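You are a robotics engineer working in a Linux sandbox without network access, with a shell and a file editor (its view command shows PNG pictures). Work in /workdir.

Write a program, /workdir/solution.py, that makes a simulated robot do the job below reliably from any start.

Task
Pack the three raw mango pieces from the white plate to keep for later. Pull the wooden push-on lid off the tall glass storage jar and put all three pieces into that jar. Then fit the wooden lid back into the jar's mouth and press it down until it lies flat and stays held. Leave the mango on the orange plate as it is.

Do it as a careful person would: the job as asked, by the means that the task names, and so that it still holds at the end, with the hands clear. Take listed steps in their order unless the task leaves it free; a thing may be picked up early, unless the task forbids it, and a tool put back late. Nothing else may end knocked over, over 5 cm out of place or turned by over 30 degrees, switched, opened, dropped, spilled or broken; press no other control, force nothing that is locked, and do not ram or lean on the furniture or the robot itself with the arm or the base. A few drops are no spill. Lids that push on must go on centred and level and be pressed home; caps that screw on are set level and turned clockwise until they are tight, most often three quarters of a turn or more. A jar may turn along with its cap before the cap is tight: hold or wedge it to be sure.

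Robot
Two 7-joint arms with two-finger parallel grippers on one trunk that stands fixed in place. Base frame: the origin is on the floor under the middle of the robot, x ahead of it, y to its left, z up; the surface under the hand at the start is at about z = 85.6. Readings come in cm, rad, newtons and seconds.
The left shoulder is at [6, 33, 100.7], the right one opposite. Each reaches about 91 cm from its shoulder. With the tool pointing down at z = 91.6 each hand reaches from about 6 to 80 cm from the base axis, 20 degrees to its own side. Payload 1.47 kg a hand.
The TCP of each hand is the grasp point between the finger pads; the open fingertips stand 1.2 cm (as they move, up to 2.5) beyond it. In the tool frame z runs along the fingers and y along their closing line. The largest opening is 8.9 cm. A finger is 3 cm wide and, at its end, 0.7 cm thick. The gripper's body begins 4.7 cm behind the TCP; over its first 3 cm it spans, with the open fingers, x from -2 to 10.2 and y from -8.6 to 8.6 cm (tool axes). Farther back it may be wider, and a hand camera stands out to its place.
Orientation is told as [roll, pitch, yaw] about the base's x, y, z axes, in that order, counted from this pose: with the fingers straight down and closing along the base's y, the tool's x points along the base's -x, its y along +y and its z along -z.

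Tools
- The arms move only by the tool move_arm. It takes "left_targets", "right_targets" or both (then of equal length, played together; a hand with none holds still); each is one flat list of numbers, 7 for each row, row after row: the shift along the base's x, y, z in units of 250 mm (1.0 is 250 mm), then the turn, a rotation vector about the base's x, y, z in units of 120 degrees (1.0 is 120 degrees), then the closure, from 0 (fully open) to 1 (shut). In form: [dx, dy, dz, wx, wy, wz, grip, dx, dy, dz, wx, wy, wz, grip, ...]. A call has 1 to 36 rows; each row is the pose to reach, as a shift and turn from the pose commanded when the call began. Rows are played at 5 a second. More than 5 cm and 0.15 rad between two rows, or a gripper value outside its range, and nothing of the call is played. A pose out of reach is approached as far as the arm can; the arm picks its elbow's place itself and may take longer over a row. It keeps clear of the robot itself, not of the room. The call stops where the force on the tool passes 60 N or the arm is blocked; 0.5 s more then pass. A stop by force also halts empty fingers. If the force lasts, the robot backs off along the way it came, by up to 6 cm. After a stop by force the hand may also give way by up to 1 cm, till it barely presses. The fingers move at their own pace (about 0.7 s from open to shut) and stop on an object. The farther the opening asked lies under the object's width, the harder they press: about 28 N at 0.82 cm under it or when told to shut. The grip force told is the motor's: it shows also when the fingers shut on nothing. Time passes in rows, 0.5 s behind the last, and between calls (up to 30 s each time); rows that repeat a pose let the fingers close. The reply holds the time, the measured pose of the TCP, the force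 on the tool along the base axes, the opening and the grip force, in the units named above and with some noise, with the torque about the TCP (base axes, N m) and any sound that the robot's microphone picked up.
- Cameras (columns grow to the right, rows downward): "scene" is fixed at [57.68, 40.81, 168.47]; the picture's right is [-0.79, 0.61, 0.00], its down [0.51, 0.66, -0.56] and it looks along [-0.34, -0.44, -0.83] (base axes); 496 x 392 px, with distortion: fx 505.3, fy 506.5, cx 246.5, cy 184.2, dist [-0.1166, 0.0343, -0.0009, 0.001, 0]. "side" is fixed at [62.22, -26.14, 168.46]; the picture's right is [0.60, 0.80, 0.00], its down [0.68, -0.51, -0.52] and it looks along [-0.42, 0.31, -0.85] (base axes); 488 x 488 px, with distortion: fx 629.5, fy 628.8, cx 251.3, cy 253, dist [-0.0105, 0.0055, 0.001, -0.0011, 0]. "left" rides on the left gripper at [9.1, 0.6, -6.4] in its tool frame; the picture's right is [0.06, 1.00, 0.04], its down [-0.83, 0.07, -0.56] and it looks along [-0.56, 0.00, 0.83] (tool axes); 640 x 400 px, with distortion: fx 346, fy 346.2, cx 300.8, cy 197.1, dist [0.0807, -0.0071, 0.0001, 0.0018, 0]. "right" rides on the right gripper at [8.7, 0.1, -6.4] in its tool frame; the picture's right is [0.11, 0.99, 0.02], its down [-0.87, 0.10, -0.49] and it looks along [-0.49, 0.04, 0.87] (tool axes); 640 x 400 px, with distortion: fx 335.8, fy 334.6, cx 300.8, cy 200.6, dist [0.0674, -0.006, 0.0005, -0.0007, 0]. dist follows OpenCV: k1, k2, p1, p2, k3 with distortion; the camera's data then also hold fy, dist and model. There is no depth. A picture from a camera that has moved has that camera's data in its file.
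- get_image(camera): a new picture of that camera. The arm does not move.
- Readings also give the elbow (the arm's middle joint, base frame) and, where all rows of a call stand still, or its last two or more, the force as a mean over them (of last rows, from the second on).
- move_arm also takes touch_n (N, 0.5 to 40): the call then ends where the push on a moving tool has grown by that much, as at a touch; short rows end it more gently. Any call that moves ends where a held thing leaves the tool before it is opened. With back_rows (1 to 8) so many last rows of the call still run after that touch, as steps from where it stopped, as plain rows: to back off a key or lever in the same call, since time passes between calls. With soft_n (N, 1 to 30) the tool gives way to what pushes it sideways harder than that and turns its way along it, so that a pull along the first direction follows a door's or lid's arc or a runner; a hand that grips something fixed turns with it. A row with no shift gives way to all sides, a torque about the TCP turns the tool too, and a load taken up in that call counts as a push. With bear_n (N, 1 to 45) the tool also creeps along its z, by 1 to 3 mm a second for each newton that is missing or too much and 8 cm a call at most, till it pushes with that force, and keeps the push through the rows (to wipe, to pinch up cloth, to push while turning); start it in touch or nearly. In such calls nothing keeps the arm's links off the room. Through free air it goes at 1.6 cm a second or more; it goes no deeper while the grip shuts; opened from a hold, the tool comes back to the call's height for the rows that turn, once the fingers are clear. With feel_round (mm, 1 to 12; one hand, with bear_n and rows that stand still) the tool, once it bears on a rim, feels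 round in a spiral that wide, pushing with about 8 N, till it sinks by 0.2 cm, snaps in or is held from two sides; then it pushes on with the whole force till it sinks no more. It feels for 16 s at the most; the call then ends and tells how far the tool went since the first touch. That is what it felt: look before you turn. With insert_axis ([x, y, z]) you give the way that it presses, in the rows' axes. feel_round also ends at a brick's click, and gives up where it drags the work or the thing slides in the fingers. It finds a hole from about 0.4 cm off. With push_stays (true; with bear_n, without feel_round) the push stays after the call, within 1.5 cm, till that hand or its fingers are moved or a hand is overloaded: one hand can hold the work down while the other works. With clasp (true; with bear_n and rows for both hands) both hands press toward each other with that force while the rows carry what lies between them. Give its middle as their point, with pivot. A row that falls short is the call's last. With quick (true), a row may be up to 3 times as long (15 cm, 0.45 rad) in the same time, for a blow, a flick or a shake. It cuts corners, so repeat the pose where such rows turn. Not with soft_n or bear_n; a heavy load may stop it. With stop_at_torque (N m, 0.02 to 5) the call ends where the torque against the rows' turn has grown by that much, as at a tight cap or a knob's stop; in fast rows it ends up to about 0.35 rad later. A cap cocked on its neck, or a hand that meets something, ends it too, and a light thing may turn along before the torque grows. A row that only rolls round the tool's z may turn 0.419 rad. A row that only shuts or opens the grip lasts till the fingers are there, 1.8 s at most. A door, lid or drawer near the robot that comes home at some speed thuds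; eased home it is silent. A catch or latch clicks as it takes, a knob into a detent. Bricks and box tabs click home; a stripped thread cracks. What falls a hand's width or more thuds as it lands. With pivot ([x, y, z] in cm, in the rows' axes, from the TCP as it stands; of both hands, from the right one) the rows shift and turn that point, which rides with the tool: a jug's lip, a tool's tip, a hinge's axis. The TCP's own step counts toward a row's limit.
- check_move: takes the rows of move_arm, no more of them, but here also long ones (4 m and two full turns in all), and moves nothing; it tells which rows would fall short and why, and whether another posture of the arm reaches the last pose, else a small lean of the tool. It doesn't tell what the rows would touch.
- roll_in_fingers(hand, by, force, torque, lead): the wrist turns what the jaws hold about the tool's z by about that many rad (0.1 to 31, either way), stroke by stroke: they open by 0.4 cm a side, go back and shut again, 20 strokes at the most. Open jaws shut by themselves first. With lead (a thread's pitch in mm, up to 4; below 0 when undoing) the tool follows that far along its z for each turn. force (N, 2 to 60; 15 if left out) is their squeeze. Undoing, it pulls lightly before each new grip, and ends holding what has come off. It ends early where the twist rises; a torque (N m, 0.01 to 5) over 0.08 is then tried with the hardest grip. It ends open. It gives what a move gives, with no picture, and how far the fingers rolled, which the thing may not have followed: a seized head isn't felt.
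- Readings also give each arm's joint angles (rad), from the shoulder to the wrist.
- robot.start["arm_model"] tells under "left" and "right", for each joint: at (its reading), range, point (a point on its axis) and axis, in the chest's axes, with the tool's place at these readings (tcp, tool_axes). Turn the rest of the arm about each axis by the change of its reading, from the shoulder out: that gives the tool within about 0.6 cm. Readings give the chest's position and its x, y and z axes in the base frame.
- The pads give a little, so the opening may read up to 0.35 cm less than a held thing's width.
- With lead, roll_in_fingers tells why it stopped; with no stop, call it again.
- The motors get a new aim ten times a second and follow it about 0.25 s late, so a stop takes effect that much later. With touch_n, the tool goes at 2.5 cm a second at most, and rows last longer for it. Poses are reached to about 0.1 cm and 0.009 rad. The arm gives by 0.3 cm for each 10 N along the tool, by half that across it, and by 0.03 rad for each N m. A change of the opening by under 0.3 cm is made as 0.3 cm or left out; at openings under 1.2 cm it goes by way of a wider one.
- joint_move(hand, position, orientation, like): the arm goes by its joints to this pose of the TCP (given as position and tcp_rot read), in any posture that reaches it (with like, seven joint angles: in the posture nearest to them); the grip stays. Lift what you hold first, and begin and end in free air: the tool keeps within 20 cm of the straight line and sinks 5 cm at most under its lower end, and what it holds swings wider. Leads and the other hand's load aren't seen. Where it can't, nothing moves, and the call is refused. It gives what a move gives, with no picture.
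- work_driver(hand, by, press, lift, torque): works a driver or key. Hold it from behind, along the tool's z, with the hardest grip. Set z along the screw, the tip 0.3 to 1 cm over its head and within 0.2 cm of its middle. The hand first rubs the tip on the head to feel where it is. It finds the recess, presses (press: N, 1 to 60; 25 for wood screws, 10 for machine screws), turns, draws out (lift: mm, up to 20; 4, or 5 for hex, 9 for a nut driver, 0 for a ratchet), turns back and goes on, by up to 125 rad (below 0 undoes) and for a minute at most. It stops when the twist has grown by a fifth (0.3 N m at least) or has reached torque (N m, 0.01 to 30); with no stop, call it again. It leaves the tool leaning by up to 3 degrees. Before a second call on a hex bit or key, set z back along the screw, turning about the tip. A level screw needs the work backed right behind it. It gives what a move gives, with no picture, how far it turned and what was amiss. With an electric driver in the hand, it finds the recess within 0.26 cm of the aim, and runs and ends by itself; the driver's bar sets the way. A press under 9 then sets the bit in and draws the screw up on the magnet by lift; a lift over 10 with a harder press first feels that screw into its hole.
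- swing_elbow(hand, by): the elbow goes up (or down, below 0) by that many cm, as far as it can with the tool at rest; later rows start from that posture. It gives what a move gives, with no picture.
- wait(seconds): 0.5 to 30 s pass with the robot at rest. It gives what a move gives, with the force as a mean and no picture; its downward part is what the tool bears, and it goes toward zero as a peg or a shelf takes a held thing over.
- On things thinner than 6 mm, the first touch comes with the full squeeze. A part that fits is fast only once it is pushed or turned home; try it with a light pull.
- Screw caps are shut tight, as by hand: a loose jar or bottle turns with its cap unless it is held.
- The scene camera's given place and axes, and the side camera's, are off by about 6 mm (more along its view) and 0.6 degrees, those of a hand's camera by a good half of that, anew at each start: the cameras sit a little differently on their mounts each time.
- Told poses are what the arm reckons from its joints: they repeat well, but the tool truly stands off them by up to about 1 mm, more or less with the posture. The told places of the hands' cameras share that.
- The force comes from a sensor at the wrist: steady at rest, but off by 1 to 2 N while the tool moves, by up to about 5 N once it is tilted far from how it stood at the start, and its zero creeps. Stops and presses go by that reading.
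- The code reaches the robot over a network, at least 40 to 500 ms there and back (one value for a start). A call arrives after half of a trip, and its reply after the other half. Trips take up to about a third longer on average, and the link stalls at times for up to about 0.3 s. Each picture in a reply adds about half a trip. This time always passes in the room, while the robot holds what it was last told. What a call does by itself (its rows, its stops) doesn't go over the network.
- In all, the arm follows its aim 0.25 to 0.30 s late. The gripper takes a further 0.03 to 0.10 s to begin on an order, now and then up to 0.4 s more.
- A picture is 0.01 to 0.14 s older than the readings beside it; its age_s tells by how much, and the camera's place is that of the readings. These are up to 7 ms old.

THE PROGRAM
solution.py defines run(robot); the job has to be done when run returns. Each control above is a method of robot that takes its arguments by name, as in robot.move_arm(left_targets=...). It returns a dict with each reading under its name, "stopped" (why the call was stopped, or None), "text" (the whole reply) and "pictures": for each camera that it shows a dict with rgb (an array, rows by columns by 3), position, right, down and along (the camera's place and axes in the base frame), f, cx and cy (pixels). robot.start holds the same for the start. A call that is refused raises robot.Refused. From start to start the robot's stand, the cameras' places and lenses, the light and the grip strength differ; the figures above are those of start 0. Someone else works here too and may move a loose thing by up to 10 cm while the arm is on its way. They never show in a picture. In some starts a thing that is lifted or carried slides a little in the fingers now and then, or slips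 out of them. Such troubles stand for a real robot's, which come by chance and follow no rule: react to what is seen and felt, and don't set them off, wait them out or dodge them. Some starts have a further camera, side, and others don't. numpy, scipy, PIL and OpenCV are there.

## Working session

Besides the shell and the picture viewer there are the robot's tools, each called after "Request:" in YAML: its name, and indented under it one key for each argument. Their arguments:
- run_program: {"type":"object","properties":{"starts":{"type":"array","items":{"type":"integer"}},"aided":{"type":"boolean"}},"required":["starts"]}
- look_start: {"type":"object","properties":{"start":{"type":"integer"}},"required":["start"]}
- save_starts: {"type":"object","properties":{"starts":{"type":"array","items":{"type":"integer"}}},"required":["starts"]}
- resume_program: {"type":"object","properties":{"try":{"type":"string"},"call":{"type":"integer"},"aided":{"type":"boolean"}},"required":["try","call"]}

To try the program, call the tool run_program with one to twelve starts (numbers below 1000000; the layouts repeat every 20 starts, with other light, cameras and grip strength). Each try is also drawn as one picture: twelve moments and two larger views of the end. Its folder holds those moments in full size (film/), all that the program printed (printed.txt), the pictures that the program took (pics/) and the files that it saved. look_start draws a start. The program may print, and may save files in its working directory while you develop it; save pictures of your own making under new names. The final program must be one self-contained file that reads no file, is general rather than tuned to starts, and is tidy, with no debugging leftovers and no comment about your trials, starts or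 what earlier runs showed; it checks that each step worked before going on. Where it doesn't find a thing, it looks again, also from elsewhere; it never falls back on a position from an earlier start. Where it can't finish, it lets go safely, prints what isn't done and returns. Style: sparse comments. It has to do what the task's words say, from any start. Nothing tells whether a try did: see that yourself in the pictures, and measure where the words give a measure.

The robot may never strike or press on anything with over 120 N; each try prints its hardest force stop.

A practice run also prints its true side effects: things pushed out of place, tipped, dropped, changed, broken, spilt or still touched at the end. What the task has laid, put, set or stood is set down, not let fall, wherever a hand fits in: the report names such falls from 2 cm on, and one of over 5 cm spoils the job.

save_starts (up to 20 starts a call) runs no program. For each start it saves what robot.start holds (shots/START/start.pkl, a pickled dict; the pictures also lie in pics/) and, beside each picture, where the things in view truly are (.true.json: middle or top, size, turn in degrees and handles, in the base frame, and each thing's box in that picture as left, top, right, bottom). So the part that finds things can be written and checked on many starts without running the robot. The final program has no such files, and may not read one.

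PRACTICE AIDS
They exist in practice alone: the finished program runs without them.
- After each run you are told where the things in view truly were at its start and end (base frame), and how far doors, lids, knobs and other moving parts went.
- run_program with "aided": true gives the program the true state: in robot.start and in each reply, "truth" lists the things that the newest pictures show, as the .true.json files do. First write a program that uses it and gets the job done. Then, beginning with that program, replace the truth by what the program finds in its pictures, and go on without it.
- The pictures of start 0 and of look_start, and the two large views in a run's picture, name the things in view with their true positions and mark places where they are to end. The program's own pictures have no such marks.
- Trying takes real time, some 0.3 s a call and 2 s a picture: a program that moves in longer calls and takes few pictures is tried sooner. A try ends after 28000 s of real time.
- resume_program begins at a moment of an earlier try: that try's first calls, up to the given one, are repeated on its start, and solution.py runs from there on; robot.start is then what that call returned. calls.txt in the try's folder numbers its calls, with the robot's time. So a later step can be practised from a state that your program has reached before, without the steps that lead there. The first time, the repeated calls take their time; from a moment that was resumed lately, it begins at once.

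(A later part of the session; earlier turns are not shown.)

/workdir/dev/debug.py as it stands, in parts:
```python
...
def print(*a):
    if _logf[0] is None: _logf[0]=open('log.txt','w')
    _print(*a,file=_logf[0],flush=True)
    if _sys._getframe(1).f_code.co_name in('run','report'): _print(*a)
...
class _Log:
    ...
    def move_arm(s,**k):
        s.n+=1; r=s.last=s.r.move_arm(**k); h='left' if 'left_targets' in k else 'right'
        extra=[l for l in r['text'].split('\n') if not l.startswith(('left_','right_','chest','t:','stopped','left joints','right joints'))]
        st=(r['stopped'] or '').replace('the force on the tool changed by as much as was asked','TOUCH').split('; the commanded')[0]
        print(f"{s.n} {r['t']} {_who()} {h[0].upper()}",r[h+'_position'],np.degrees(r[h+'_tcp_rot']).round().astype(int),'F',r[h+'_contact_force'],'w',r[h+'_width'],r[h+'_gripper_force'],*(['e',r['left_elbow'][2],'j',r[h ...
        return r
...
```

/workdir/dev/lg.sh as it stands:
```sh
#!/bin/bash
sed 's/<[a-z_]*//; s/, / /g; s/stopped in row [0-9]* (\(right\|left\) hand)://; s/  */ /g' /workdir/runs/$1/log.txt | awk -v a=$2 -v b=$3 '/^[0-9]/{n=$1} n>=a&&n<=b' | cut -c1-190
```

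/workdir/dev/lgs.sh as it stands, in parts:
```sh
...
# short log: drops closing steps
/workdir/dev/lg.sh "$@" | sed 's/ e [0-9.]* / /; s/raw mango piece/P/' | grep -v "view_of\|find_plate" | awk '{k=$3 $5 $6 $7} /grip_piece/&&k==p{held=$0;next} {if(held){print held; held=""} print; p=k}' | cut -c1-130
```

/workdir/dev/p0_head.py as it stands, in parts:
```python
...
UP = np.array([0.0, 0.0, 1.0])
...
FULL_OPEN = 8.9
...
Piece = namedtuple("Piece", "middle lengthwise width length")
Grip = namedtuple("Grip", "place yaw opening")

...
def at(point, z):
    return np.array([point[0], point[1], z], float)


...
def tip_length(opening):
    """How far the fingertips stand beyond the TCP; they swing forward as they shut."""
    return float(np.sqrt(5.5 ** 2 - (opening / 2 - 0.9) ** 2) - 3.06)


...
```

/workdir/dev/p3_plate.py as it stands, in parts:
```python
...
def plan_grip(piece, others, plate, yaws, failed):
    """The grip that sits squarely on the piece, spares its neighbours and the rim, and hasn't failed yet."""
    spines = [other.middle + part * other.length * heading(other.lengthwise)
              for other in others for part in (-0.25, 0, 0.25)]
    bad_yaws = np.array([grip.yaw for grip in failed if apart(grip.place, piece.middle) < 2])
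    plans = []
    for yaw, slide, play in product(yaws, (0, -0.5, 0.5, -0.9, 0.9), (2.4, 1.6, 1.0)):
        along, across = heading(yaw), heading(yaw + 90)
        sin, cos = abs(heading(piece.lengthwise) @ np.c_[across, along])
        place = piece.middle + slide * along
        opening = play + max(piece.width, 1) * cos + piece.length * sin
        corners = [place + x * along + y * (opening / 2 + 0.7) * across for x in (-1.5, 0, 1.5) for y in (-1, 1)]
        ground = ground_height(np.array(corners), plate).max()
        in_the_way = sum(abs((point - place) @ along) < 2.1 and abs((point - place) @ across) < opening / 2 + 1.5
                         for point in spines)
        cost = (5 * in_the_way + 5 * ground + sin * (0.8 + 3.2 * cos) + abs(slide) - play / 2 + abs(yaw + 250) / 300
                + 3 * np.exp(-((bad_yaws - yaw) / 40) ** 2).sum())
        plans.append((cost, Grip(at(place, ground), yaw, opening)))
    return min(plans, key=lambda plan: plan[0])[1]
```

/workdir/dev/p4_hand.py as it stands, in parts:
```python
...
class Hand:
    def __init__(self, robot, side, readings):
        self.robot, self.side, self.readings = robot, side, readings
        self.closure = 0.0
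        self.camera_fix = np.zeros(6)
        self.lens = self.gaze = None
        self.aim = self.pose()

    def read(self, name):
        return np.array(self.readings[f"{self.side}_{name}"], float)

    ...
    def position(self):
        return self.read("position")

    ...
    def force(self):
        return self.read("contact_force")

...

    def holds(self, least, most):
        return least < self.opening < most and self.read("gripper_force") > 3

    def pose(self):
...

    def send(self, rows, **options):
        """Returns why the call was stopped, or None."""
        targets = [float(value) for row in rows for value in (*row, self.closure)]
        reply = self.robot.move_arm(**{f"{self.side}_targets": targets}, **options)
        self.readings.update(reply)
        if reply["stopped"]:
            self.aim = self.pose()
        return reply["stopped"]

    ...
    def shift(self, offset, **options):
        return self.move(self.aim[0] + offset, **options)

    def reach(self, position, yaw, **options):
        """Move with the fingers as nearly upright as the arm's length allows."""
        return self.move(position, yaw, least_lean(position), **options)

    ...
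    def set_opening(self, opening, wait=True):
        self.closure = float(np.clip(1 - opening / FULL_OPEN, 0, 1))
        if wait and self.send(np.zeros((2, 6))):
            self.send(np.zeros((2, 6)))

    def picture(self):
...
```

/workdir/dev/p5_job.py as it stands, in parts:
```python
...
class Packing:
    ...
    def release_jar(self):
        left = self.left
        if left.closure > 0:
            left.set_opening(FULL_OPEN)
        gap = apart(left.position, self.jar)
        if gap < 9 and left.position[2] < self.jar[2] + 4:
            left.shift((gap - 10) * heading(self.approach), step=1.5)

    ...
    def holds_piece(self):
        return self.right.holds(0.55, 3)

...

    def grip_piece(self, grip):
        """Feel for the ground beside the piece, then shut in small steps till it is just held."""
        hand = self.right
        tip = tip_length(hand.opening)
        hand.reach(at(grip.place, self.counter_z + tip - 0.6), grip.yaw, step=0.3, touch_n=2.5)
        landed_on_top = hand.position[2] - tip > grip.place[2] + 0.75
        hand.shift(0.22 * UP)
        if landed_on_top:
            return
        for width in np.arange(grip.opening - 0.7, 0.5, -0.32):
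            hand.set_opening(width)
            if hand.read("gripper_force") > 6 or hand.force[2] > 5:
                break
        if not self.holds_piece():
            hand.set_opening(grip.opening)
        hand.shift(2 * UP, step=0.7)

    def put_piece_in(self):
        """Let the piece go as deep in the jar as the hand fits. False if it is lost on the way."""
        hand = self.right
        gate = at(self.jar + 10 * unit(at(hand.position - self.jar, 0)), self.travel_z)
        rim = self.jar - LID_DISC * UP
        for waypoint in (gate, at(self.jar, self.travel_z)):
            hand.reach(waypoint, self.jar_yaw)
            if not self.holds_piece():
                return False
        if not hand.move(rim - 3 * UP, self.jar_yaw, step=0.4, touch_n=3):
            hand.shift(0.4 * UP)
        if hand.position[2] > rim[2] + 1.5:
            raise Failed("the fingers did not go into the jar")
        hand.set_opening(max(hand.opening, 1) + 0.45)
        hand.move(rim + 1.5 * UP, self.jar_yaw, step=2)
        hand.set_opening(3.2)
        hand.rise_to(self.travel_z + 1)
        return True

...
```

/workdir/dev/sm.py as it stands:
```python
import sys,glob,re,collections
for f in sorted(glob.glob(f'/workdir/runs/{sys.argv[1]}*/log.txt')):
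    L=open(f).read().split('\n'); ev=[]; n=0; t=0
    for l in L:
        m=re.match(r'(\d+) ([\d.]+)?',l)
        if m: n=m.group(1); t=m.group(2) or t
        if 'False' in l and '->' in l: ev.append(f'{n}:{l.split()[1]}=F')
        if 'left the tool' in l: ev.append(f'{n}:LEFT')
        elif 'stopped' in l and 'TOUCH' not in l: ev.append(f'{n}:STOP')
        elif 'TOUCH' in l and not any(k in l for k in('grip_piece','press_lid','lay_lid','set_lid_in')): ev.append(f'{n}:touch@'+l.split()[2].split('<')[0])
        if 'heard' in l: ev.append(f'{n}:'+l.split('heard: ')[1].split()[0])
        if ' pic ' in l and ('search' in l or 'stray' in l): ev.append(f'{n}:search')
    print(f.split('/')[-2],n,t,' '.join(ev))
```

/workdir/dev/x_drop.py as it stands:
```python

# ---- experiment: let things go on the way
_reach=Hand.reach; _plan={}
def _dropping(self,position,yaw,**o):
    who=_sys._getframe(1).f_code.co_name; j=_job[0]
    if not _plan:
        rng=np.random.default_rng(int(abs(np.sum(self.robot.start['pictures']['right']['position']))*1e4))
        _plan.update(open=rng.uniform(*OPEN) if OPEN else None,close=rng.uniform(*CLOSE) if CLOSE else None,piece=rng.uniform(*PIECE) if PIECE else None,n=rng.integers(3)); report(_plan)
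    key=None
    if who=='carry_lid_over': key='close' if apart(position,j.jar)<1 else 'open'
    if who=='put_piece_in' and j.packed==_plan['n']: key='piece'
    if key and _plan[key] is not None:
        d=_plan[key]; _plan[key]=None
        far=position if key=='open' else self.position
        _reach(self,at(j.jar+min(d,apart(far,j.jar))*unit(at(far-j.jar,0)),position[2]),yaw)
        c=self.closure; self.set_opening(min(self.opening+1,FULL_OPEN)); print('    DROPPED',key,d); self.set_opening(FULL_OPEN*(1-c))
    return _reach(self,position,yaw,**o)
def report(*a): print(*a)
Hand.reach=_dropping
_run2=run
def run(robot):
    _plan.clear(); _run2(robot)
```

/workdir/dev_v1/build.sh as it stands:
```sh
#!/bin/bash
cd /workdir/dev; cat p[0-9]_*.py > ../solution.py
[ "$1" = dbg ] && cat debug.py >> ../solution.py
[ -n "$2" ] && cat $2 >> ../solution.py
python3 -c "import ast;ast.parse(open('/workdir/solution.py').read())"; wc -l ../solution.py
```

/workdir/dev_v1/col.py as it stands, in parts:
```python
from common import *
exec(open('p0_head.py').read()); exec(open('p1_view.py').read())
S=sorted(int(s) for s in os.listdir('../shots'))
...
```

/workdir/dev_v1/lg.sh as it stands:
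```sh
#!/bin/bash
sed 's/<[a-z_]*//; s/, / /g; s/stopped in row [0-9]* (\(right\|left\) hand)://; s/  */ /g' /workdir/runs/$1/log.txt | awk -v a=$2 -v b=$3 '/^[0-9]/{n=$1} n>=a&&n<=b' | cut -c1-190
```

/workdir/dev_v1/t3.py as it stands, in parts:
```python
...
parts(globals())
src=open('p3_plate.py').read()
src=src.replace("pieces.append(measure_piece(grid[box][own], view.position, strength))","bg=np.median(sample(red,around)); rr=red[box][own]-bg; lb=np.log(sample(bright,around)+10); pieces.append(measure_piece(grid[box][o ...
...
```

```bash
cd /workdir/dev; cat > gf.py <<'E'
import glob,re,sys
for f in sorted(glob.glob(f'/workdir/runs/{sys.argv[1]}*/log.txt')):
    seq=[];out=[]
    for l in open(f):
        m=re.search(r' w ([\d.]+) ([\d.]+)',l)
        if ('grip_piece' in l or 'pick_piece' in l or 'put_piece' in l) and m and 'pic ' not in l: seq.append((float(m.group(1)),float(m.group(2))))
        if '-> put_piece' in l or '-> pick_piece False' in l:
            s=[x for x in seq if x[1]>0.9]
            if s: out.append(f'{s[0][0]}/{s[0][1]}>{min(x[0] for x in s)}/{max(x[1] for x in s)}')
            seq=[]
    if out: print(f.split('/')[-2],'  '.join(out))
E
python3 gf.py 00; python3 gf.py 01
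```

```text
005_start11 1.0/3.9>1.0/12.9  1.44/7.3>1.44/7.9  1.16/1.4>1.12/7.7
005_start15 1.0/6.8>1.0/7.2  1.48/7.5>1.48/7.5  1.16/10.1>1.16/10.5
006_start1 1.0/6.1>1.0/6.1  0.77/6.3>0.77/6.3  1.16/11.2>1.16/11.4  1.21/1.2>1.12/11.2
006_start13 1.01/5.4>1.01/5.4  1.21/1.4>1.21/8.8  1.21/1.7>1.21/11.1
006_start16 1.93/2.3>1.85/12.9  0.84/2.3>0.0/11.7  0.45/2.9>0.45/2.9  0.8/1.7>0.8/1.7
006_start2 1.29/4.1>0.6/9.6  1.2/1.6>1.11/7.8  0.96/5.1>0.96/5.5  0.33/2.4>0.33/2.4  0.87/2.4>0.36/9.7  1.2/1.1>1.11/8.0
006_start3 1.0/15.4>1.0/15.5  1.23/2.5>1.16/13.5  1.2/1.4>1.16/13.4
006_start4 1.01/4.4>1.01/12.8  0.8/3.1>0.44/10.1  1.2/10.4>1.2/11.2  1.2/1.6>1.2/8.9
006_start5 1.0/10.6>1.0/10.6  1.03/1.2>0.43/2.9  1.48/8.6>1.48/8.6  1.2/1.8>1.15/11.1
006_start6 1.04/5.9>1.04/5.9  1.64/3.8>1.64/12.2  1.12/10.3>1.12/10.4
006_start7 1.0/15.5>1.0/15.5  1.24/2.1>1.2/13.9  1.2/2.4>1.2/14.3
006_start8 0.99/5.3>0.99/6.1  1.25/2.4>1.22/13.2  1.22/2.4>1.15/11.6
007_start12 1.0/14.0>1.0/14.6  1.2/3.9>1.15/13.1  1.2/9.5>1.2/10.1
007_start14 1.0/6.4>1.0/6.6  1.16/7.3>1.16/7.5  1.21/1.1>1.16/8.5
007_start16 0.94/12.3>0.94/12.3  1.19/2.1>1.12/10.0  1.19/1.2>1.15/13.4  0.94/12.9>0.94/13.3
007_start17 0.99/3.5>0.97/15.3  1.15/5.6>1.15/5.6  1.15/6.4>1.15/6.8
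007_start18 1.01/7.4>1.01/7.7  1.15/8.0>1.11/8.5  1.2/7.1>1.2/7.3
007_start19 0.95/13.8>0.95/13.9  1.22/1.1>1.1/9.9  1.18/12.2>1.18/12.2
007_start2 0.96/4.8>0.96/4.9  1.08/4.6>0.96/10.5  1.17/5.1>1.17/5.9
007_start9 1.01/9.6>1.01/10.0  1.2/6.7>1.2/7.3  1.2/7.5>1.2/7.9
011_start14 1.0/5.1>1.0/5.1  1.16/8.2>1.16/8.3  1.24/1.3>1.21/8.0
011_start15 1.0/3.9>1.0/4.4  1.16/7.6>1.16/7.7  1.2/4.4>1.16/14.2
011_start20 0.88/14.0>0.88/15.1  1.15/4.1>1.08/16.1  1.15/6.8>1.15/7.1
011_start23 1.01/4.4>1.01/15.6  1.15/8.7>1.15/8.9  1.2/8.6>1.2/8.6
012_start21 0.99/4.5>0.99/4.5  1.16/5.5>1.13/12.7  1.19/3.8>1.16/12.0
012_start22 1.01/14.5>1.01/14.5  1.15/10.7>1.15/11.6  1.21/11.7>1.21/12.6
012_start26 0.99/15.0>0.99/15.0  1.17/9.4>1.17/9.9  1.23/1.0>1.23/9.3
012_start27 1.0/5.3>1.0/6.1  1.16/8.4>1.16/8.7  1.32/1.3>1.16/8.0
012_start28 0.8/10.2>0.8/10.2  1.22/2.0>0.96/9.8  1.15/1.3>0.96/6.7
012_start29 1.05/6.2>1.05/6.3  1.16/11.5>1.16/11.7  1.22/1.3>1.19/10.8
012_start30 1.0/3.9>1.0/4.4  1.16/1.8>1.11/9.7  1.19/2.2>1.16/10.1
012_start31 1.01/14.4>1.01/14.4  1.21/1.0>1.15/10.6  1.21/3.7>1.15/11.0
012_start32 1.06/4.6>0.99/17.0  1.19/8.9>1.19/9.2  1.16/4.0>1.16/15.8
012_start33 1.01/14.3>1.01/14.4  1.19/2.8>1.15/12.5  1.19/10.9>1.19/11.4
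012_start34 0.99/4.9>0.99/5.0  1.15/8.1>1.15/8.2  1.2/6.0>1.15/15.9
012_start36 1.0/10.6>1.0/10.8  1.2/1.2>1.16/10.2  1.24/1.8>1.2/10.3
014_start37 1.16/6.9>1.16/6.9  1.08/6.2>1.08/6.2  0.65/2.2>0.65/2.2  1.0/3.1>1.0/3.6  0.92/11.6>0.92/11.6
014_start38 0.99/5.4>0.99/5.4  1.2/7.2>1.2/7.5  1.15/7.1>1.15/7.1
014_start39 1.04/5.8>1.04/6.4  1.2/11.8>1.2/11.8  1.24/8.5>1.24/9.3  0.76/21.3>0.72/21.5
014_start40 1.01/4.5>1.01/12.9  1.16/7.5>1.16/8.3  1.2/7.4>1.2/7.4  1.2/7.2>1.2/7.6
014_start42 1.0/6.9>1.0/7.2  1.15/1.0>1.15/9.9  1.2/11.2>1.2/11.4  1.25/1.5>1.2/13.9
014_start43 1.2/9.5>1.2/9.7  0.56/3.5>0.56/3.5  0.8/1.5>0.8/1.5  1.12/9.9>1.12/9.9  0.99/5.2>0.99/6.1  1.2/2.6>1.16/14.6
015_start37 1.19/3.8>1.16/9.8  1.0/4.4>1.0/4.4  1.19/1.3>1.16/6.8  1.16/2.0>1.16/8.0
015_start39 1.0/15.5>1.0/15.5  1.2/10.2>1.2/10.5  1.24/3.0>1.2/15.0  1.0/5.6>1.0/5.8
015_start44 1.12/4.4>0.97/10.9  1.15/3.4>0.94/9.9  0.83/9.3>0.83/9.8  0.83/6.0>0.83/6.4
015_start45 0.96/4.4>0.96/4.4  1.2/2.3>1.09/8.9  1.17/1.4>1.09/8.3  0.99/4.3>0.99/5.0
```

```bash
cd /workdir/dev; python3 - <<'E'
p=open('p4_hand.py').read()
p=p.replace('''    def holds(self, least, most):
        return least < self.opening < most and self.read("gripper_force") > 3
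''','''    def holds(self, least, most):
        return least < self.opening < most and self.read("gripper_force") > 1
''')
p=p.replace('''    def send(self, rows, **options):
        """Returns why the call was stopped, or None."""
        targets = [float(value) for row in rows for value in (*row, self.closure)]
        reply = self.robot.move_arm(**{f"{self.side}_targets": targets}, **options)
''','''    def send(self, rows, wider=0, **options):
        """Returns why the call was stopped, or None."""
        closures = np.clip(1 - (self.gap + np.zeros(len(rows)) + wider) / FULL_OPEN, 0, 1)
        reply = self.robot.move_arm(**{f"{self.side}_targets": np.c_[rows, closures].ravel().tolist()}, **options)
''')
p=p.replace('''        self.closure = 0.0
''','''        self.gap = FULL_OPEN  # the opening asked for
''')
p=p.replace('''        self.closure = float(np.clip(1 - opening / FULL_OPEN, 0, 1))
        if wait and self.send(np.zeros((2, 6))):
            self.send(np.zeros((2, 6)))
''','''        self.gap = opening
        if wait and self.send(np.zeros((2, 6))):
            self.send(np.zeros((2, 6)))

    def pinch(self, width):
        """Shut on a thing of about that width till it is just held; fine steps start from wider out."""
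        while self.gap > 0.65 and self.read("gripper_force") < 2.8 and self.force[2] < 4:
            fine = self.gap < width + 0.7
            self.gap -= 0.12 if fine else 0.36
            self.send(np.zeros((3, 6)), wider=[0.55 * fine, 0, 0])
''')
open('p4_hand.py','w').write(p)

p=open('p0_head.py').read()
p=p.replace('"place yaw opening"','"place yaw width opening"')
open('p0_head.py','w').write(p)
p=open('p3_plate.py').read()
p=p.replace('''        opening = play + max(piece.width, 1) * cos + piece.length * sin
''','''        width = max(piece.width, 1) * cos + piece.length * sin
        opening = width + play
''').replace('Grip(at(place, ground), yaw, opening)','Grip(at(place, ground), yaw, width, opening)')
open('p3_plate.py','w').write(p)

p=open('p5_job.py').read()
p=p.replace('if left.closure > 0:','if left.gap < FULL_OPEN:')
a=p.index('    def grip_piece'); b=p.index('    def put_piece_in')
p=p[:a]+'''    def grip_piece(self, grip):
        """Feel for the ground beside the piece and pinch it there."""
        hand = self.right
        tip = tip_length(hand.opening)
        if hand.reach(grip.place + (tip + 1.6) * UP, grip.yaw, step=0.4, touch_n=2.5):
            hand.reach(at(grip.place, self.counter_z + tip - 0.6), grip.yaw, step=0.13, touch_n=2.5)
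        landed_on_top = hand.position[2] - tip > grip.place[2] + 0.75
        hand.shift(0.22 * UP)
        if not landed_on_top:
            hand.pinch(grip.width)
            if not self.holds_piece():
                hand.set_opening(grip.opening)
        hand.shift(2 * UP, step=0.7)

'''+p[b:]
open('p5_job.py','w').write(p)
p=open('x_drop.py').read()
p=p.replace('c=self.closure;','c=self.gap;').replace('FULL_OPEN*(1-c)','c')
open('x_drop.py','w').write(p)
E
grep -n closure p*.py; ./build.sh dbg
```

```text
p4_hand.py:69:        closures = np.clip(1 - (self.gap + np.zeros(len(rows)) + wider) / FULL_OPEN, 0, 1)
p4_hand.py:70:        reply = self.robot.move_arm(**{f"{self.side}_targets": np.c_[rows, closures].ravel().tolist()}, **options)
1193 ../solution.py
```

Request:
run_program:
  starts: [44,28,46,47]
  aided: true

```text
start 44: the program ran to its end; ended at 288 s after 142 calls; force stops 0; side effects: none; picture: runs/021_start44/film.png
truly, at the start (base frame, cm): glass storage jar middle [40.4, 6.9, 90.9], turned -83.0 degrees; raw mango piece middle [38.1, -14.2, 86.5], turned -92.0 degrees; raw mango piece middle [40.8, -21.4, 86.4], turned -92.0 degrees; raw mango piece middle [33.8, -20.1, 86.4], turned -92.0 degrees; lid middle [40.4, 6.9, 96.9], turned -83.0 degrees; side plate middle [37.9, -18.2, 86.2], turned -92.0 degrees; pickle jar lid middle [58.8, -21.1, 94.7], turned -98.0 degrees; raw mango piece middle [54.4, 18.9, 87.0], turned 92.0 degrees; pickle jar middle [58.8, -21.1, 90.1], turned -98.0 degrees; raw mango piece middle [53.5, 19.8, 86.3], turned 112.0 degrees; raw mango piece middle [53.6, 17.8, 86.2], turned -73.0 degrees; raw mango piece middle [55.6, 16.8, 87.0], turned 108.0 degrees; raw mango piece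 middle [53.8, 21.8, 86.2], turned 62.0 degrees; teaspoon middle [53.5, -10.2, 85.9], turned -28.0 degrees; raw mango piece middle [55.6, 20.4, 86.8], turned -18.0 degrees; raw mango piece middle [54.7, 18.2, 86.1], turned -69.0 degrees
truly, at the end (base frame, cm): glass storage jar middle [40.3, 6.9, 90.9], turned -83.0 degrees; raw mango piece middle [41.7, 6.9, 86.2], turned -69.0 degrees; raw mango piece middle [38.3, 6.4, 86.1], turned -150.0 degrees; raw mango piece middle [38.1, 4.9, 86.2], turned -22.0 degrees; lid middle [40.3, 6.9, 96.9], turned -88.0 degrees; side plate middle [37.9, -18.2, 86.2], turned -92.0 degrees; raw mango piece middle [54.4, 18.9, 87.0], turned 92.0 degrees; raw mango piece middle [53.5, 19.8, 86.3], turned 112.0 degrees; raw mango piece middle [53.6, 17.8, 86.2], turned -73.0 degrees; raw mango piece middle [55.6, 16.8, 87.0], turned 108.0 degrees; raw mango piece middle [53.8, 21.8, 86.2], turned 62.0 degrees; raw mango piece middle [54.7, 18.2, 86.1], turned -69.0 degrees; raw mango piece middle [54.8, 19.7, 86.2], turned 177.0 degrees; raw mango piece middle [55.1, 15.3, 86.2], turned -123.0 degrees; raw mango piece middle [55.6, 20.4, 86.8], turned -18.0 degrees; raw mango piece middle [56.4, 14.8, 86.8], turned -153.0 degrees
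truly, parts that move: kitchen scale tare button slides from 0 (shut) to 2 (open) mm: -0 at the start, -0 to -0 on the way, -0 at the end
The mango is packed and the lid is home.

start 28: the program ran to its end; ended at 300 s after 143 calls; force stops 0; side effects: mango piece broken; picture: runs/021_start28/film.png
truly, at the start (base frame, cm): glass storage jar middle [36.6, 2.6, 90.8], turned -85.0 degrees; raw mango piece middle [34.2, -17.6, 86.4], turned -103.0 degrees; raw mango piece middle [35.5, -25.1, 86.2], turned -103.0 degrees; raw mango piece middle [28.9, -22.5, 86.2], turned -103.0 degrees; lid middle [36.6, 2.6, 96.8], turned -85.0 degrees; raw mango piece middle [51.4, 14.5, 86.9], turned 90.0 degrees; raw mango piece middle [52.5, 12.4, 86.9], turned 106.0 degrees; raw mango piece middle [50.5, 13.4, 86.1], turned -75.0 degrees; raw mango piece middle [53.2, 10.4, 86.7], turned -155.0 degrees; raw mango piece middle [50.4, 15.4, 86.2], turned 110.0 degrees; raw mango piece middle [51.9, 10.9, 86.1], turned -125.0 degrees; raw mango piece middle [51.6, 13.9, 86.0], turned -71.0 degrees; raw mango piece middle [52.6, 16.0, 86.7], turned -20.0 degrees; raw mango piece middle [51.7, 15.3, 86.0], turned 175.0 degrees; raw mango piece middle [54.0, 14.5, 86.8], turned 3.0 degrees; raw mango piece middle [50.8, 17.5, 86.0], turned 60.0 degrees
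truly, at the end (base frame, cm): glass storage jar middle [36.5, 2.6, 90.8], turned -85.0 degrees; raw mango piece middle [37.7, 2.0, 86.0], turned -84.0 degrees; raw mango piece middle [36.1, 1.2, 86.1], turned -84.0 degrees; raw mango piece middle [36.6, 5.3, 86.1], turned -122.0 degrees; lid middle [36.5, 2.6, 96.8], turned -86.0 degrees; side plate middle [33.3, -21.4, 86.1], turned -104.0 degrees; raw mango piece middle [51.4, 14.5, 86.9], turned 90.0 degrees; raw mango piece middle [50.5, 13.4, 86.1], turned -75.0 degrees; raw mango piece middle [50.4, 15.4, 86.2], turned 110.0 degrees; raw mango piece middle [52.5, 12.4, 86.9], turned 106.0 degrees; raw mango piece middle [50.8, 17.5, 86.0], turned 60.0 degrees; raw mango piece middle [51.6, 13.9, 86.0], turned -71.0 degrees; raw mango piece middle [51.9, 10.9, 86.1], turned -125.0 degrees; raw mango piece middle [51.7, 15.3, 86.0], turned 175.0 degrees; raw mango piece middle [52.6, 16.0, 86.7], turned -20.0 degrees; raw mango piece middle [53.2, 10.4, 86.7], turned -155.0 degrees
The mango is packed and the lid is home.

start 46: the program ran to its end; ended at 266 s after 147 calls; force stops 0; side effects: none; picture: runs/021_start46/film.png
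truly, at the start (base frame, cm): glass storage jar middle [38.4, 4.5, 92.6], turned -93.0 degrees; raw mango piece middle [38.2, -15.3, 88.2], turned -88.0 degrees; raw mango piece middle [41.4, -22.3, 88.1], turned -88.0 degrees; raw mango piece middle [34.4, -21.5, 88.1], turned -88.0 degrees; lid middle [38.4, 4.5, 98.6], turned -93.0 degrees; raw mango piece middle [54.7, 18.0, 88.7], turned 93.0 degrees; side plate middle [38.3, -19.4, 87.9], turned -88.0 degrees; raw mango piece middle [55.9, 15.9, 88.7], turned 109.0 degrees; raw mango piece middle [53.8, 16.9, 87.9], turned -72.0 degrees; raw mango piece middle [53.7, 18.9, 88.0], turned 112.0 degrees; raw mango piece middle [55.3, 14.4, 87.9], turned -122.0 degrees; raw mango piece middle [56.7, 14.0, 88.5], turned -153.0 degrees; raw mango piece middle [54.9, 17.4, 87.8], turned -68.0 degrees; raw mango piece middle [55.8, 19.6, 88.5], turned -17.0 degrees; raw mango piece middle [55.0, 18.8, 87.9], turned 178.0 degrees; raw mango piece middle [54.0, 21.0, 87.9], turned 63.0 degrees
truly, at the end (base frame, cm): glass storage jar middle [38.4, 4.5, 92.6], turned -93.0 degrees; raw mango piece middle [37.0, 3.9, 87.9], turned -70.0 degrees; raw mango piece middle [38.4, 4.0, 87.9], turned -60.0 degrees; raw mango piece middle [37.8, 6.5, 87.7], turned 111.0 degrees; lid middle [38.4, 4.5, 98.6], turned -93.0 degrees; side plate middle [38.3, -19.4, 87.9], turned -88.0 degrees; raw mango piece middle [54.7, 18.0, 88.7], turned 93.0 degrees; raw mango piece middle [53.8, 16.9, 87.9], turned -72.0 degrees; raw mango piece middle [53.7, 18.9, 88.0], turned 112.0 degrees; raw mango piece middle [55.9, 15.9, 88.7], turned 109.0 degrees; raw mango piece middle [54.0, 21.0, 87.9], turned 63.0 degrees; raw mango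 piece middle [55.3, 14.4, 87.9], turned -122.0 degrees; raw mango piece middle [54.9, 17.4, 87.8], turned -68.0 degrees; raw mango piece middle [55.0, 18.8, 87.9], turned 178.0 degrees; raw mango piece middle [55.8, 19.6, 88.5], turned -17.0 degrees; raw mango piece middle [56.7, 14.0, 88.5], turned -153.0 degrees
truly, parts that move: kitchen scale tare button slides from 0 (shut) to 2 (open) mm: -0 at the start, -0 to -0 on the way, -0 at the end; top right unit drawer slides from 0 (shut) to 655 (open) mm: 0 at the start, 0 to 0 on the way, 0 at the end
The mango is packed and the lid is home.

start 47: the program ran to its end; ended at 284 s after 143 calls; force stops 0; side effects: none; picture: runs/021_start47/film.png
truly, at the start (base frame, cm): glass storage jar middle [39.5, -0.9, 91.5], turned -103.0 degrees; raw mango piece middle [37.2, -19.1, 87.1], turned -79.0 degrees; raw mango piece middle [41.5, -25.5, 86.9], turned -79.0 degrees; raw mango piece middle [34.5, -25.8, 87.0], turned -79.0 degrees; lid middle [39.5, -0.9, 97.5], turned -103.0 degrees; pickle jar lid middle [55.3, -32.0, 95.3], turned -56.0 degrees; side plate middle [38.0, -23.1, 86.8], turned -79.0 degrees; raw mango piece middle [56.3, 7.3, 86.8], turned -81.0 degrees; raw mango piece middle [57.2, 8.2, 87.6], turned 84.0 degrees; raw mango piece middle [56.4, 9.3, 86.9], turned 104.0 degrees; raw mango piece middle [58.1, 6.0, 87.6], turned 100.0 degrees; raw mango piece middle [57.3, 4.6, 86.8], turned -131.0 degrees; raw mango piece middle [57.4, 7.6, 86.7], turned -77.0 degrees; raw mango piece middle [58.6, 4.0, 87.4], turned -161.0 degrees; raw mango piece middle [57.0, 11.3, 86.7], turned 54.0 degrees; raw mango piece middle [57.7, 9.0, 86.7], turned 169.0 degrees
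truly, at the end (base frame, cm): glass storage jar middle [39.5, -0.8, 91.5], turned -103.0 degrees; raw mango piece middle [41.2, -1.4, 86.7], turned -80.0 degrees; raw mango piece middle [39.7, -1.4, 86.8], turned -67.0 degrees; raw mango piece middle [38.9, -3.6, 86.8], turned 17.0 degrees; lid middle [39.5, -0.8, 97.5], turned -103.0 degrees; side plate middle [38.0, -23.1, 86.8], turned -79.0 degrees; raw mango piece middle [56.4, 9.3, 86.9], turned 104.0 degrees; raw mango piece middle [57.2, 8.2, 87.6], turned 84.0 degrees; raw mango piece middle [56.3, 7.3, 86.8], turned -81.0 degrees; raw mango piece middle [57.0, 11.3, 86.7], turned 54.0 degrees; raw mango piece middle [58.1, 6.0, 87.6], turned 100.0 degrees; raw mango piece middle [57.4, 7.6, 86.7], turned -77.0 degrees; raw mango piece middle [57.7, 9.0, 86.7], turned 169.0 degrees; raw mango piece middle [57.3, 4.6, 86.8], turned -131.0 degrees; raw mango piece middle [58.6, 9.7, 87.4], turned -26.0 degrees; raw mango piece middle [58.3, 10.9, 86.7], turned 116.0 degrees
truly, parts that move: kitchen scale tare button slides from 0 (shut) to 2 (open) mm: -0 at the start, -0 to -0 on the way, -0 at the end
The mango is packed and the lid is home.
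```

```bash
cd /workdir/dev; python3 gf.py 021; python3 sm.py 021; ./lg.sh 021_start28 34 115 | grep "grip_piece\|plan_grip\|TOUCH" | sed 's/ e [0-9.]* / /; s/grip_piece R//; s/\[ 0 0 [0-9-]*\]//' | awk '/TOUCH|plan/ || $NF>0.25 || $(NF-1)<1.4'; ./lg.sh 021_start46 34 55 | grep "grip_piece" | awk '{print $(NF-3),$(NF-2)}' | tr '\n' ';'
```

```text
021_start28 0.8/9.7>0.8/10.2  0.83/2.7>0.7/15.1  1.15/3.7>1.15/3.7
021_start44 1.01/1.1>0.97/4.3  1.15/2.8>1.12/2.8  1.15/2.9>1.15/2.9
021_start46 1.05/1.2>1.05/3.7  1.2/1.4>1.2/4.0  1.23/3.1>1.23/4.0
021_start47 0.99/27.8>0.99/27.8  1.15/10.0>1.15/10.5  1.2/5.7>1.2/6.2
021_start28 143 300.2 25:pop 79:LEFT 130:snap
021_start44 142 287.9 25:pop 134:snap 135:LEFT
021_start46 147 265.5 25:pop 139:snap 140:LEFT
021_start47 143 283.6 27:pop 54:LEFT 130:snap
 -> plan_grip ([ 34.07 -17.65 85.73] -285 1.00 3.40)
41 94.1  [34.0 -17.69 88.09]  F [0.0 0.0 0.1] w 3.39 0.1 TOUCH
49 106.7  [34.0 -17.69 88.28]  F [0.0 0.0 0.0] w 1.31 0.1 
50 108.6  [34.0 -17.69 88.28]  F [-0.1 0.1 0.1] w 1.22 0.1 
51 110.6  [34.0 -17.69 88.28]  F [-0.1 -0.1 0.0] w 1.12 0.1 
52 112.6  [34.0 -17.69 88.28]  F [-0.1 -0.1 -0.1] w 1.02 0.2 
53 114.5  [34.0 -17.69 88.28]  F [-0.1 -0.1 0.0] w 0.8 9.7 
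54 116.1  [34.01 -17.68 90.31]  F [-0.1 -0.1 0.0] w 0.8 9.6 
 -> plan_grip ([ 35.3 -25.1 85.73] -290 1.00 2.60)
71 154.5  [35.37 -25.09 88.11]  F [-0.2 -0.1 0.6] w 2.62 0.0 TOUCH
77 164.0  [35.35 -25.07 88.34]  F [-0.1 0.0 0.1] w 1.25 0.0 
78 166.0  [35.35 -25.07 88.34]  F [-0.3 -0.1 0.2] w 1.15 0.6 
79 168.3  [35.35 -25.07 88.34]  F [-0.1 0.0 0.1] w 0.99 0.1 the held thing left the tool
80 170.1  [35.35 -25.07 88.34]  F [-0.1 0.0 0.3] w 0.9 0.2 
81 172.0  [35.35 -25.07 88.34]  F [-0.2 0.1 0.3] w 0.83 2.7 
82 173.9  [35.35 -25.07 88.34]  F [0.0 -0.1 0.2] w 0.7 14.8 
83 175.5  [35.32 -25.06 90.36]  F [-0.1 -0.1 0.1] w 0.7 15.0 
 -> plan_grip ([ 28.77 -22.39 85.73] -290 1.00 2.00)
100 213.8  [28.81 -22.4 88.16]  F [-0.1 -0.4 0.6] w 2.05 0.1 TOUCH
105 222.3  [28.81 -22.39 88.35]  F [-0.1 -0.2 -0.1] w 1.28 0.1 
106 224.3  [28.81 -22.39 88.35]  F [-0.1 -0.2 0.2] w 1.22 0.9 
107 226.1  [28.81 -22.39 88.35]  F [-0.3 -0.2 -0.1] w 1.15 3.7 
108 227.7  [28.79 -22.44 90.39]  F [0.0 -0.2 0.1] w 1.15 3.4 
3.39 0.1;0.1 e;3.39 0.1;3.0 0.1;2.67 0.1;2.28 0.0;2.01 0.2;1.59 0.0;1.47 0.1;1.35 0.0;1.29 0.0;1.08 0.0;1.05 1.2;1.05 3.4;1.05 3.3;
```

```bash
cd /workdir/dev && cat p0_head.py p4_hand.py
```

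```text
"""Pack the mango pieces from the white plate into the storage jar and shut it.

The left hand holds the jar from the side; the right hand works from above.
Lengths are in cm, angles in degrees, forces in N.
"""
from collections import namedtuple
from itertools import product

import cv2
import numpy as np
from scipy import ndimage
from scipy.optimize import least_squares
from scipy.spatial.transform import Rotation

UP = np.array([0.0, 0.0, 1.0])
UPRIGHT = np.zeros(3)
TOOL_DOWN = np.diag([-1.0, 1.0, -1.0])
SHOULDER = {"left": np.array([6.0, 33.0, 100.7]), "right": np.array([6.0, -33.0, 100.7])}
FULL_OPEN = 8.9

# Nominal sizes: first guesses, refined by sight and touch.
COUNTER_Z = 85.6
JAR_HEIGHT = 13.0
LID_RADIUS = 4.24
LID_DISC = 1.6
LID_HEIGHT = 2.5
PLATE_RADIUS = 10.0

PIECE_COUNT = 3
LID_HOVER = 4.5

# Outline of an open finger as its own camera sees it: (x, y beyond the pad, z) in the tool frame.
FINGER_EDGES = [
    ((1.57, 0.67, -0.5), (1.57, 0.67, 0.8)),
    ((1.57, 0.58, 0.94), (1.57, 0.25, 0.94)),
    ((1.1, 0.0, 1.08), (-1.0, 0.0, 1.08)),
    ((-1.48, 0.0, 0.7), (-1.48, 0.0, -1.2)),
]

Lid = namedtuple("Lid", "top radius lean share", defaults=(UPRIGHT, 0.0))
Piece = namedtuple("Piece", "middle lengthwise width length")
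Grip = namedtuple("Grip", "place yaw width opening")


class Failed(Exception):
    """A step could not be completed."""


# ---------------------------------------------------------------- geometry

def at(point, z):
    return np.array([point[0], point[1], z], float)


def heading(azimuth):
    return np.array([np.cos(np.radians(azimuth)), np.sin(np.radians(azimuth)), 0.0])


def azimuth_of(vector):
    return float(np.degrees(np.arctan2(vector[1], vector[0])))


def apart(a, b):
    return float(np.hypot(a[0] - b[0], a[1] - b[1]))


def ring(centre, radius, count):
    angles = np.linspace(0, 2 * np.pi, count, endpoint=False)
    return centre + radius * np.c_[np.cos(angles), np.sin(angles), np.zeros(count)]


def unit(vectors):
    return vectors / np.linalg.norm(vectors, axis=-1, keepdims=True)


def swing(lean):
    """The turn that swings a plumb line toward the level vector lean, by its length."""
    return Rotation.from_rotvec(np.radians([lean[1], -lean[0], 0])).as_matrix()


def tip_length(opening):
    """How far the fingertips stand beyond the TCP; they swing forward as they shut."""
    return float(np.sqrt(5.5 ** 2 - (opening / 2 - 0.9) ** 2) - 3.06)


def softened(misfit, scale):
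    """Residuals whose squares give a Cauchy loss."""
    return np.sign(misfit) * scale * np.sqrt(np.log1p((misfit / scale) ** 2))


# ---------------------------------------------------------------- the hands

def tool_axes(yaw, lean=UPRIGHT):
    """Fingers down and turned by yaw, then swung by lean."""
    return swing(lean) @ Rotation.from_euler("z", yaw, degrees=True).as_matrix() @ TOOL_DOWN


def outward(position):
    return unit(at(position - SHOULDER["right"], 0))


def reachable(position, lean=0.0):
    """Whether the right hand gets there with its fingers leaning outward by that much."""
    sin, cos = np.sin(np.radians(lean)), np.cos(np.radians(lean))
    offset = position - SHOULDER["right"]
    out = np.linalg.norm(offset[..., :2], axis=-1) - 24.7 * sin - 7.6 * cos
    return np.hypot(out, offset[..., 2] + 24.7 * cos - 7.6 * sin) < 64


def least_lean(position):
    return outward(position) * next((lean for lean in range(0, 60, 3) if reachable(position, lean)), 60)


class Hand:
    def __init__(self, robot, side, readings):
        self.robot, self.side, self.readings = robot, side, readings
        self.gap = FULL_OPEN  # the opening asked for
        self.camera_fix = np.zeros(6)
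        self.lens = self.gaze = None
        self.aim = self.pose()

    def read(self, name):
        return np.array(self.readings[f"{self.side}_{name}"], float)

    @property
    def position(self):
        return self.read("position")

    @property
    def axes(self):
        return Rotation.from_euler("xyz", self.read("tcp_rot")).as_matrix() @ TOOL_DOWN

    @property
    def opening(self):
        return float(self.read("width"))

    @property
    def force(self):
        return self.read("contact_force")

    @property
    def last_sound(self):
        return str(self.readings.get("heard") or "nothing").split()[-1]

    def holds(self, least, most):
        return least < self.opening < most and self.read("gripper_force") > 1

    def pose(self):
        """Position, yaw within the wrist's own range of turn, and lean."""
        fingers = self.axes[:, 2]
        lean = heading(azimuth_of(fingers)) * np.degrees(np.arctan2(np.hypot(*fingers[:2]), -fingers[2]))
        upright = Rotation.from_rotvec(np.radians(np.cross(UP, lean))).apply(self.axes[:, 0])
        lowest = -340 if self.side == "right" else -20
        return self.position, (azimuth_of(-upright) - lowest) % 360 + lowest, lean

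    def send(self, rows, wider=0, **options):
        """Returns why the call was stopped, or None."""
        closures = np.clip(1 - (self.gap + np.zeros(len(rows)) + wider) / FULL_OPEN, 0, 1)
        reply = self.robot.move_arm(**{f"{self.side}_targets": np.c_[rows, closures].ravel().tolist()}, **options)
        self.readings.update(reply)
        if reply["stopped"]:
            self.aim = self.pose()
        return reply["stopped"]

    def move(self, position, yaw=None, lean=None, step=4.5, **options):
        """Go in a straight line. Returns False if a touch ended the move."""
        start, yaw_now, lean_now = self.aim
        if lean is None:
            lean = lean_now if yaw is None else UPRIGHT
        if yaw is None:
            yaw = yaw_now
        turn = abs(yaw - yaw_now) + np.linalg.norm(lean - lean_now)
        count = int(max(np.linalg.norm(position - start) / step, turn / 8)) + 1
        path = [(start + s * (position - start),
                 tool_axes(yaw_now + s * (yaw - yaw_now), lean_now + s * (lean - lean_now)))
                for s in np.linspace(0, 1, count + 1)]
        # No single call turns by more than half a turn.
        batch = 21 if turn > 170 else 36
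        for first in range(0, count, batch):
            origin, axes = path[first]
            rows = [np.r_[(p - origin) / 25, Rotation.from_matrix(r @ axes.T).as_rotvec(degrees=True) / 120]
                    for p, r in path[first + 1:first + 1 + batch]]
            stop = self.send(rows, **options)
            if stop and "left the tool" in stop:
                return self.move(position, yaw, lean, step, **options)
            if stop and ("touch_n" not in options or "blocked" in stop):
                raise Failed(f"the {self.side} arm met an obstacle")
            if stop:
                return False
        self.aim = (position, yaw, lean) if np.linalg.norm(self.position - position) < 1.5 else self.pose()
        return True

    def shift(self, offset, **options):
        return self.move(self.aim[0] + offset, **options)

    def reach(self, position, yaw, **options):
        """Move with the fingers as nearly upright as the arm's length allows."""
        return self.move(position, yaw, least_lean(position), **options)

    def rise_to(self, z):
        position, yaw, lean = self.aim
        if position[2] < z - 0.3:
            self.move(at(position, z), yaw, least_lean(at(position, z)) if self.side == "right" else lean)

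    def press(self, force):
        """Push along the fingers with that force, then lift off."""
        self.send(np.zeros((12, 6)), bear_n=force)
        self.shift(3.5 * UP, step=1)
        self.aim = self.pose()

    def raise_elbow(self):
        """A high elbow keeps the forearm off the counter while the hand lies level."""
        lacking = SHOULDER[self.side][2] + 28 - self.read("elbow")[2]
        if lacking > 3:
            self.readings.update(self.robot.swing_elbow(hand=self.side, by=float(min(lacking, 30))))
            self.aim = self.pose()

    def set_opening(self, opening, wait=True):
        self.gap = opening
        if wait and self.send(np.zeros((2, 6))):
            self.send(np.zeros((2, 6)))

    def pinch(self, width):
        """Shut on a thing of about that width till it is just held; fine steps start from wider out."""
        while self.gap > 0.65 and self.read("gripper_force") < 2.8 and self.force[2] < 4:
            fine = self.gap < width + 0.7
            self.gap -= 0.12 if fine else 0.36
            self.send(np.zeros((3, 6)), wider=[0.55 * fine, 0, 0])

    def picture(self):
        self.readings.update(self.robot.get_image(camera=self.side))
        return self.readings["pictures"][self.side]

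    def look(self, picture=None):
        view = View(picture or self.picture(), self.camera_fix)
        view.hide_fingers(self.position, self.axes, self.opening)
        return view

    def calibrate_camera(self):
        """Returns the view that served."""
        picture = self.robot.start["pictures"].get(self.side)
        if self.opening < FULL_OPEN - 0.2:
            self.set_opening(FULL_OPEN)
            picture = None
        best = -1
        for retry in range(3):
            if retry:
                self.shift(np.array([-4.0, 3.0 if self.side == "left" else -3.0, 0.0]))
            if retry or picture is None:
                picture = self.picture()
            fix, share = calibrate(picture, self.position, self.axes, self.opening)
            if share > best:
                self.camera_fix, best = fix, share
            if best > 0.75:
                break
        view = self.look(picture)
        self.lens, self.gaze = (view.position - self.position) @ self.axes, view.axes[:, 2] @ self.axes
        return view
```

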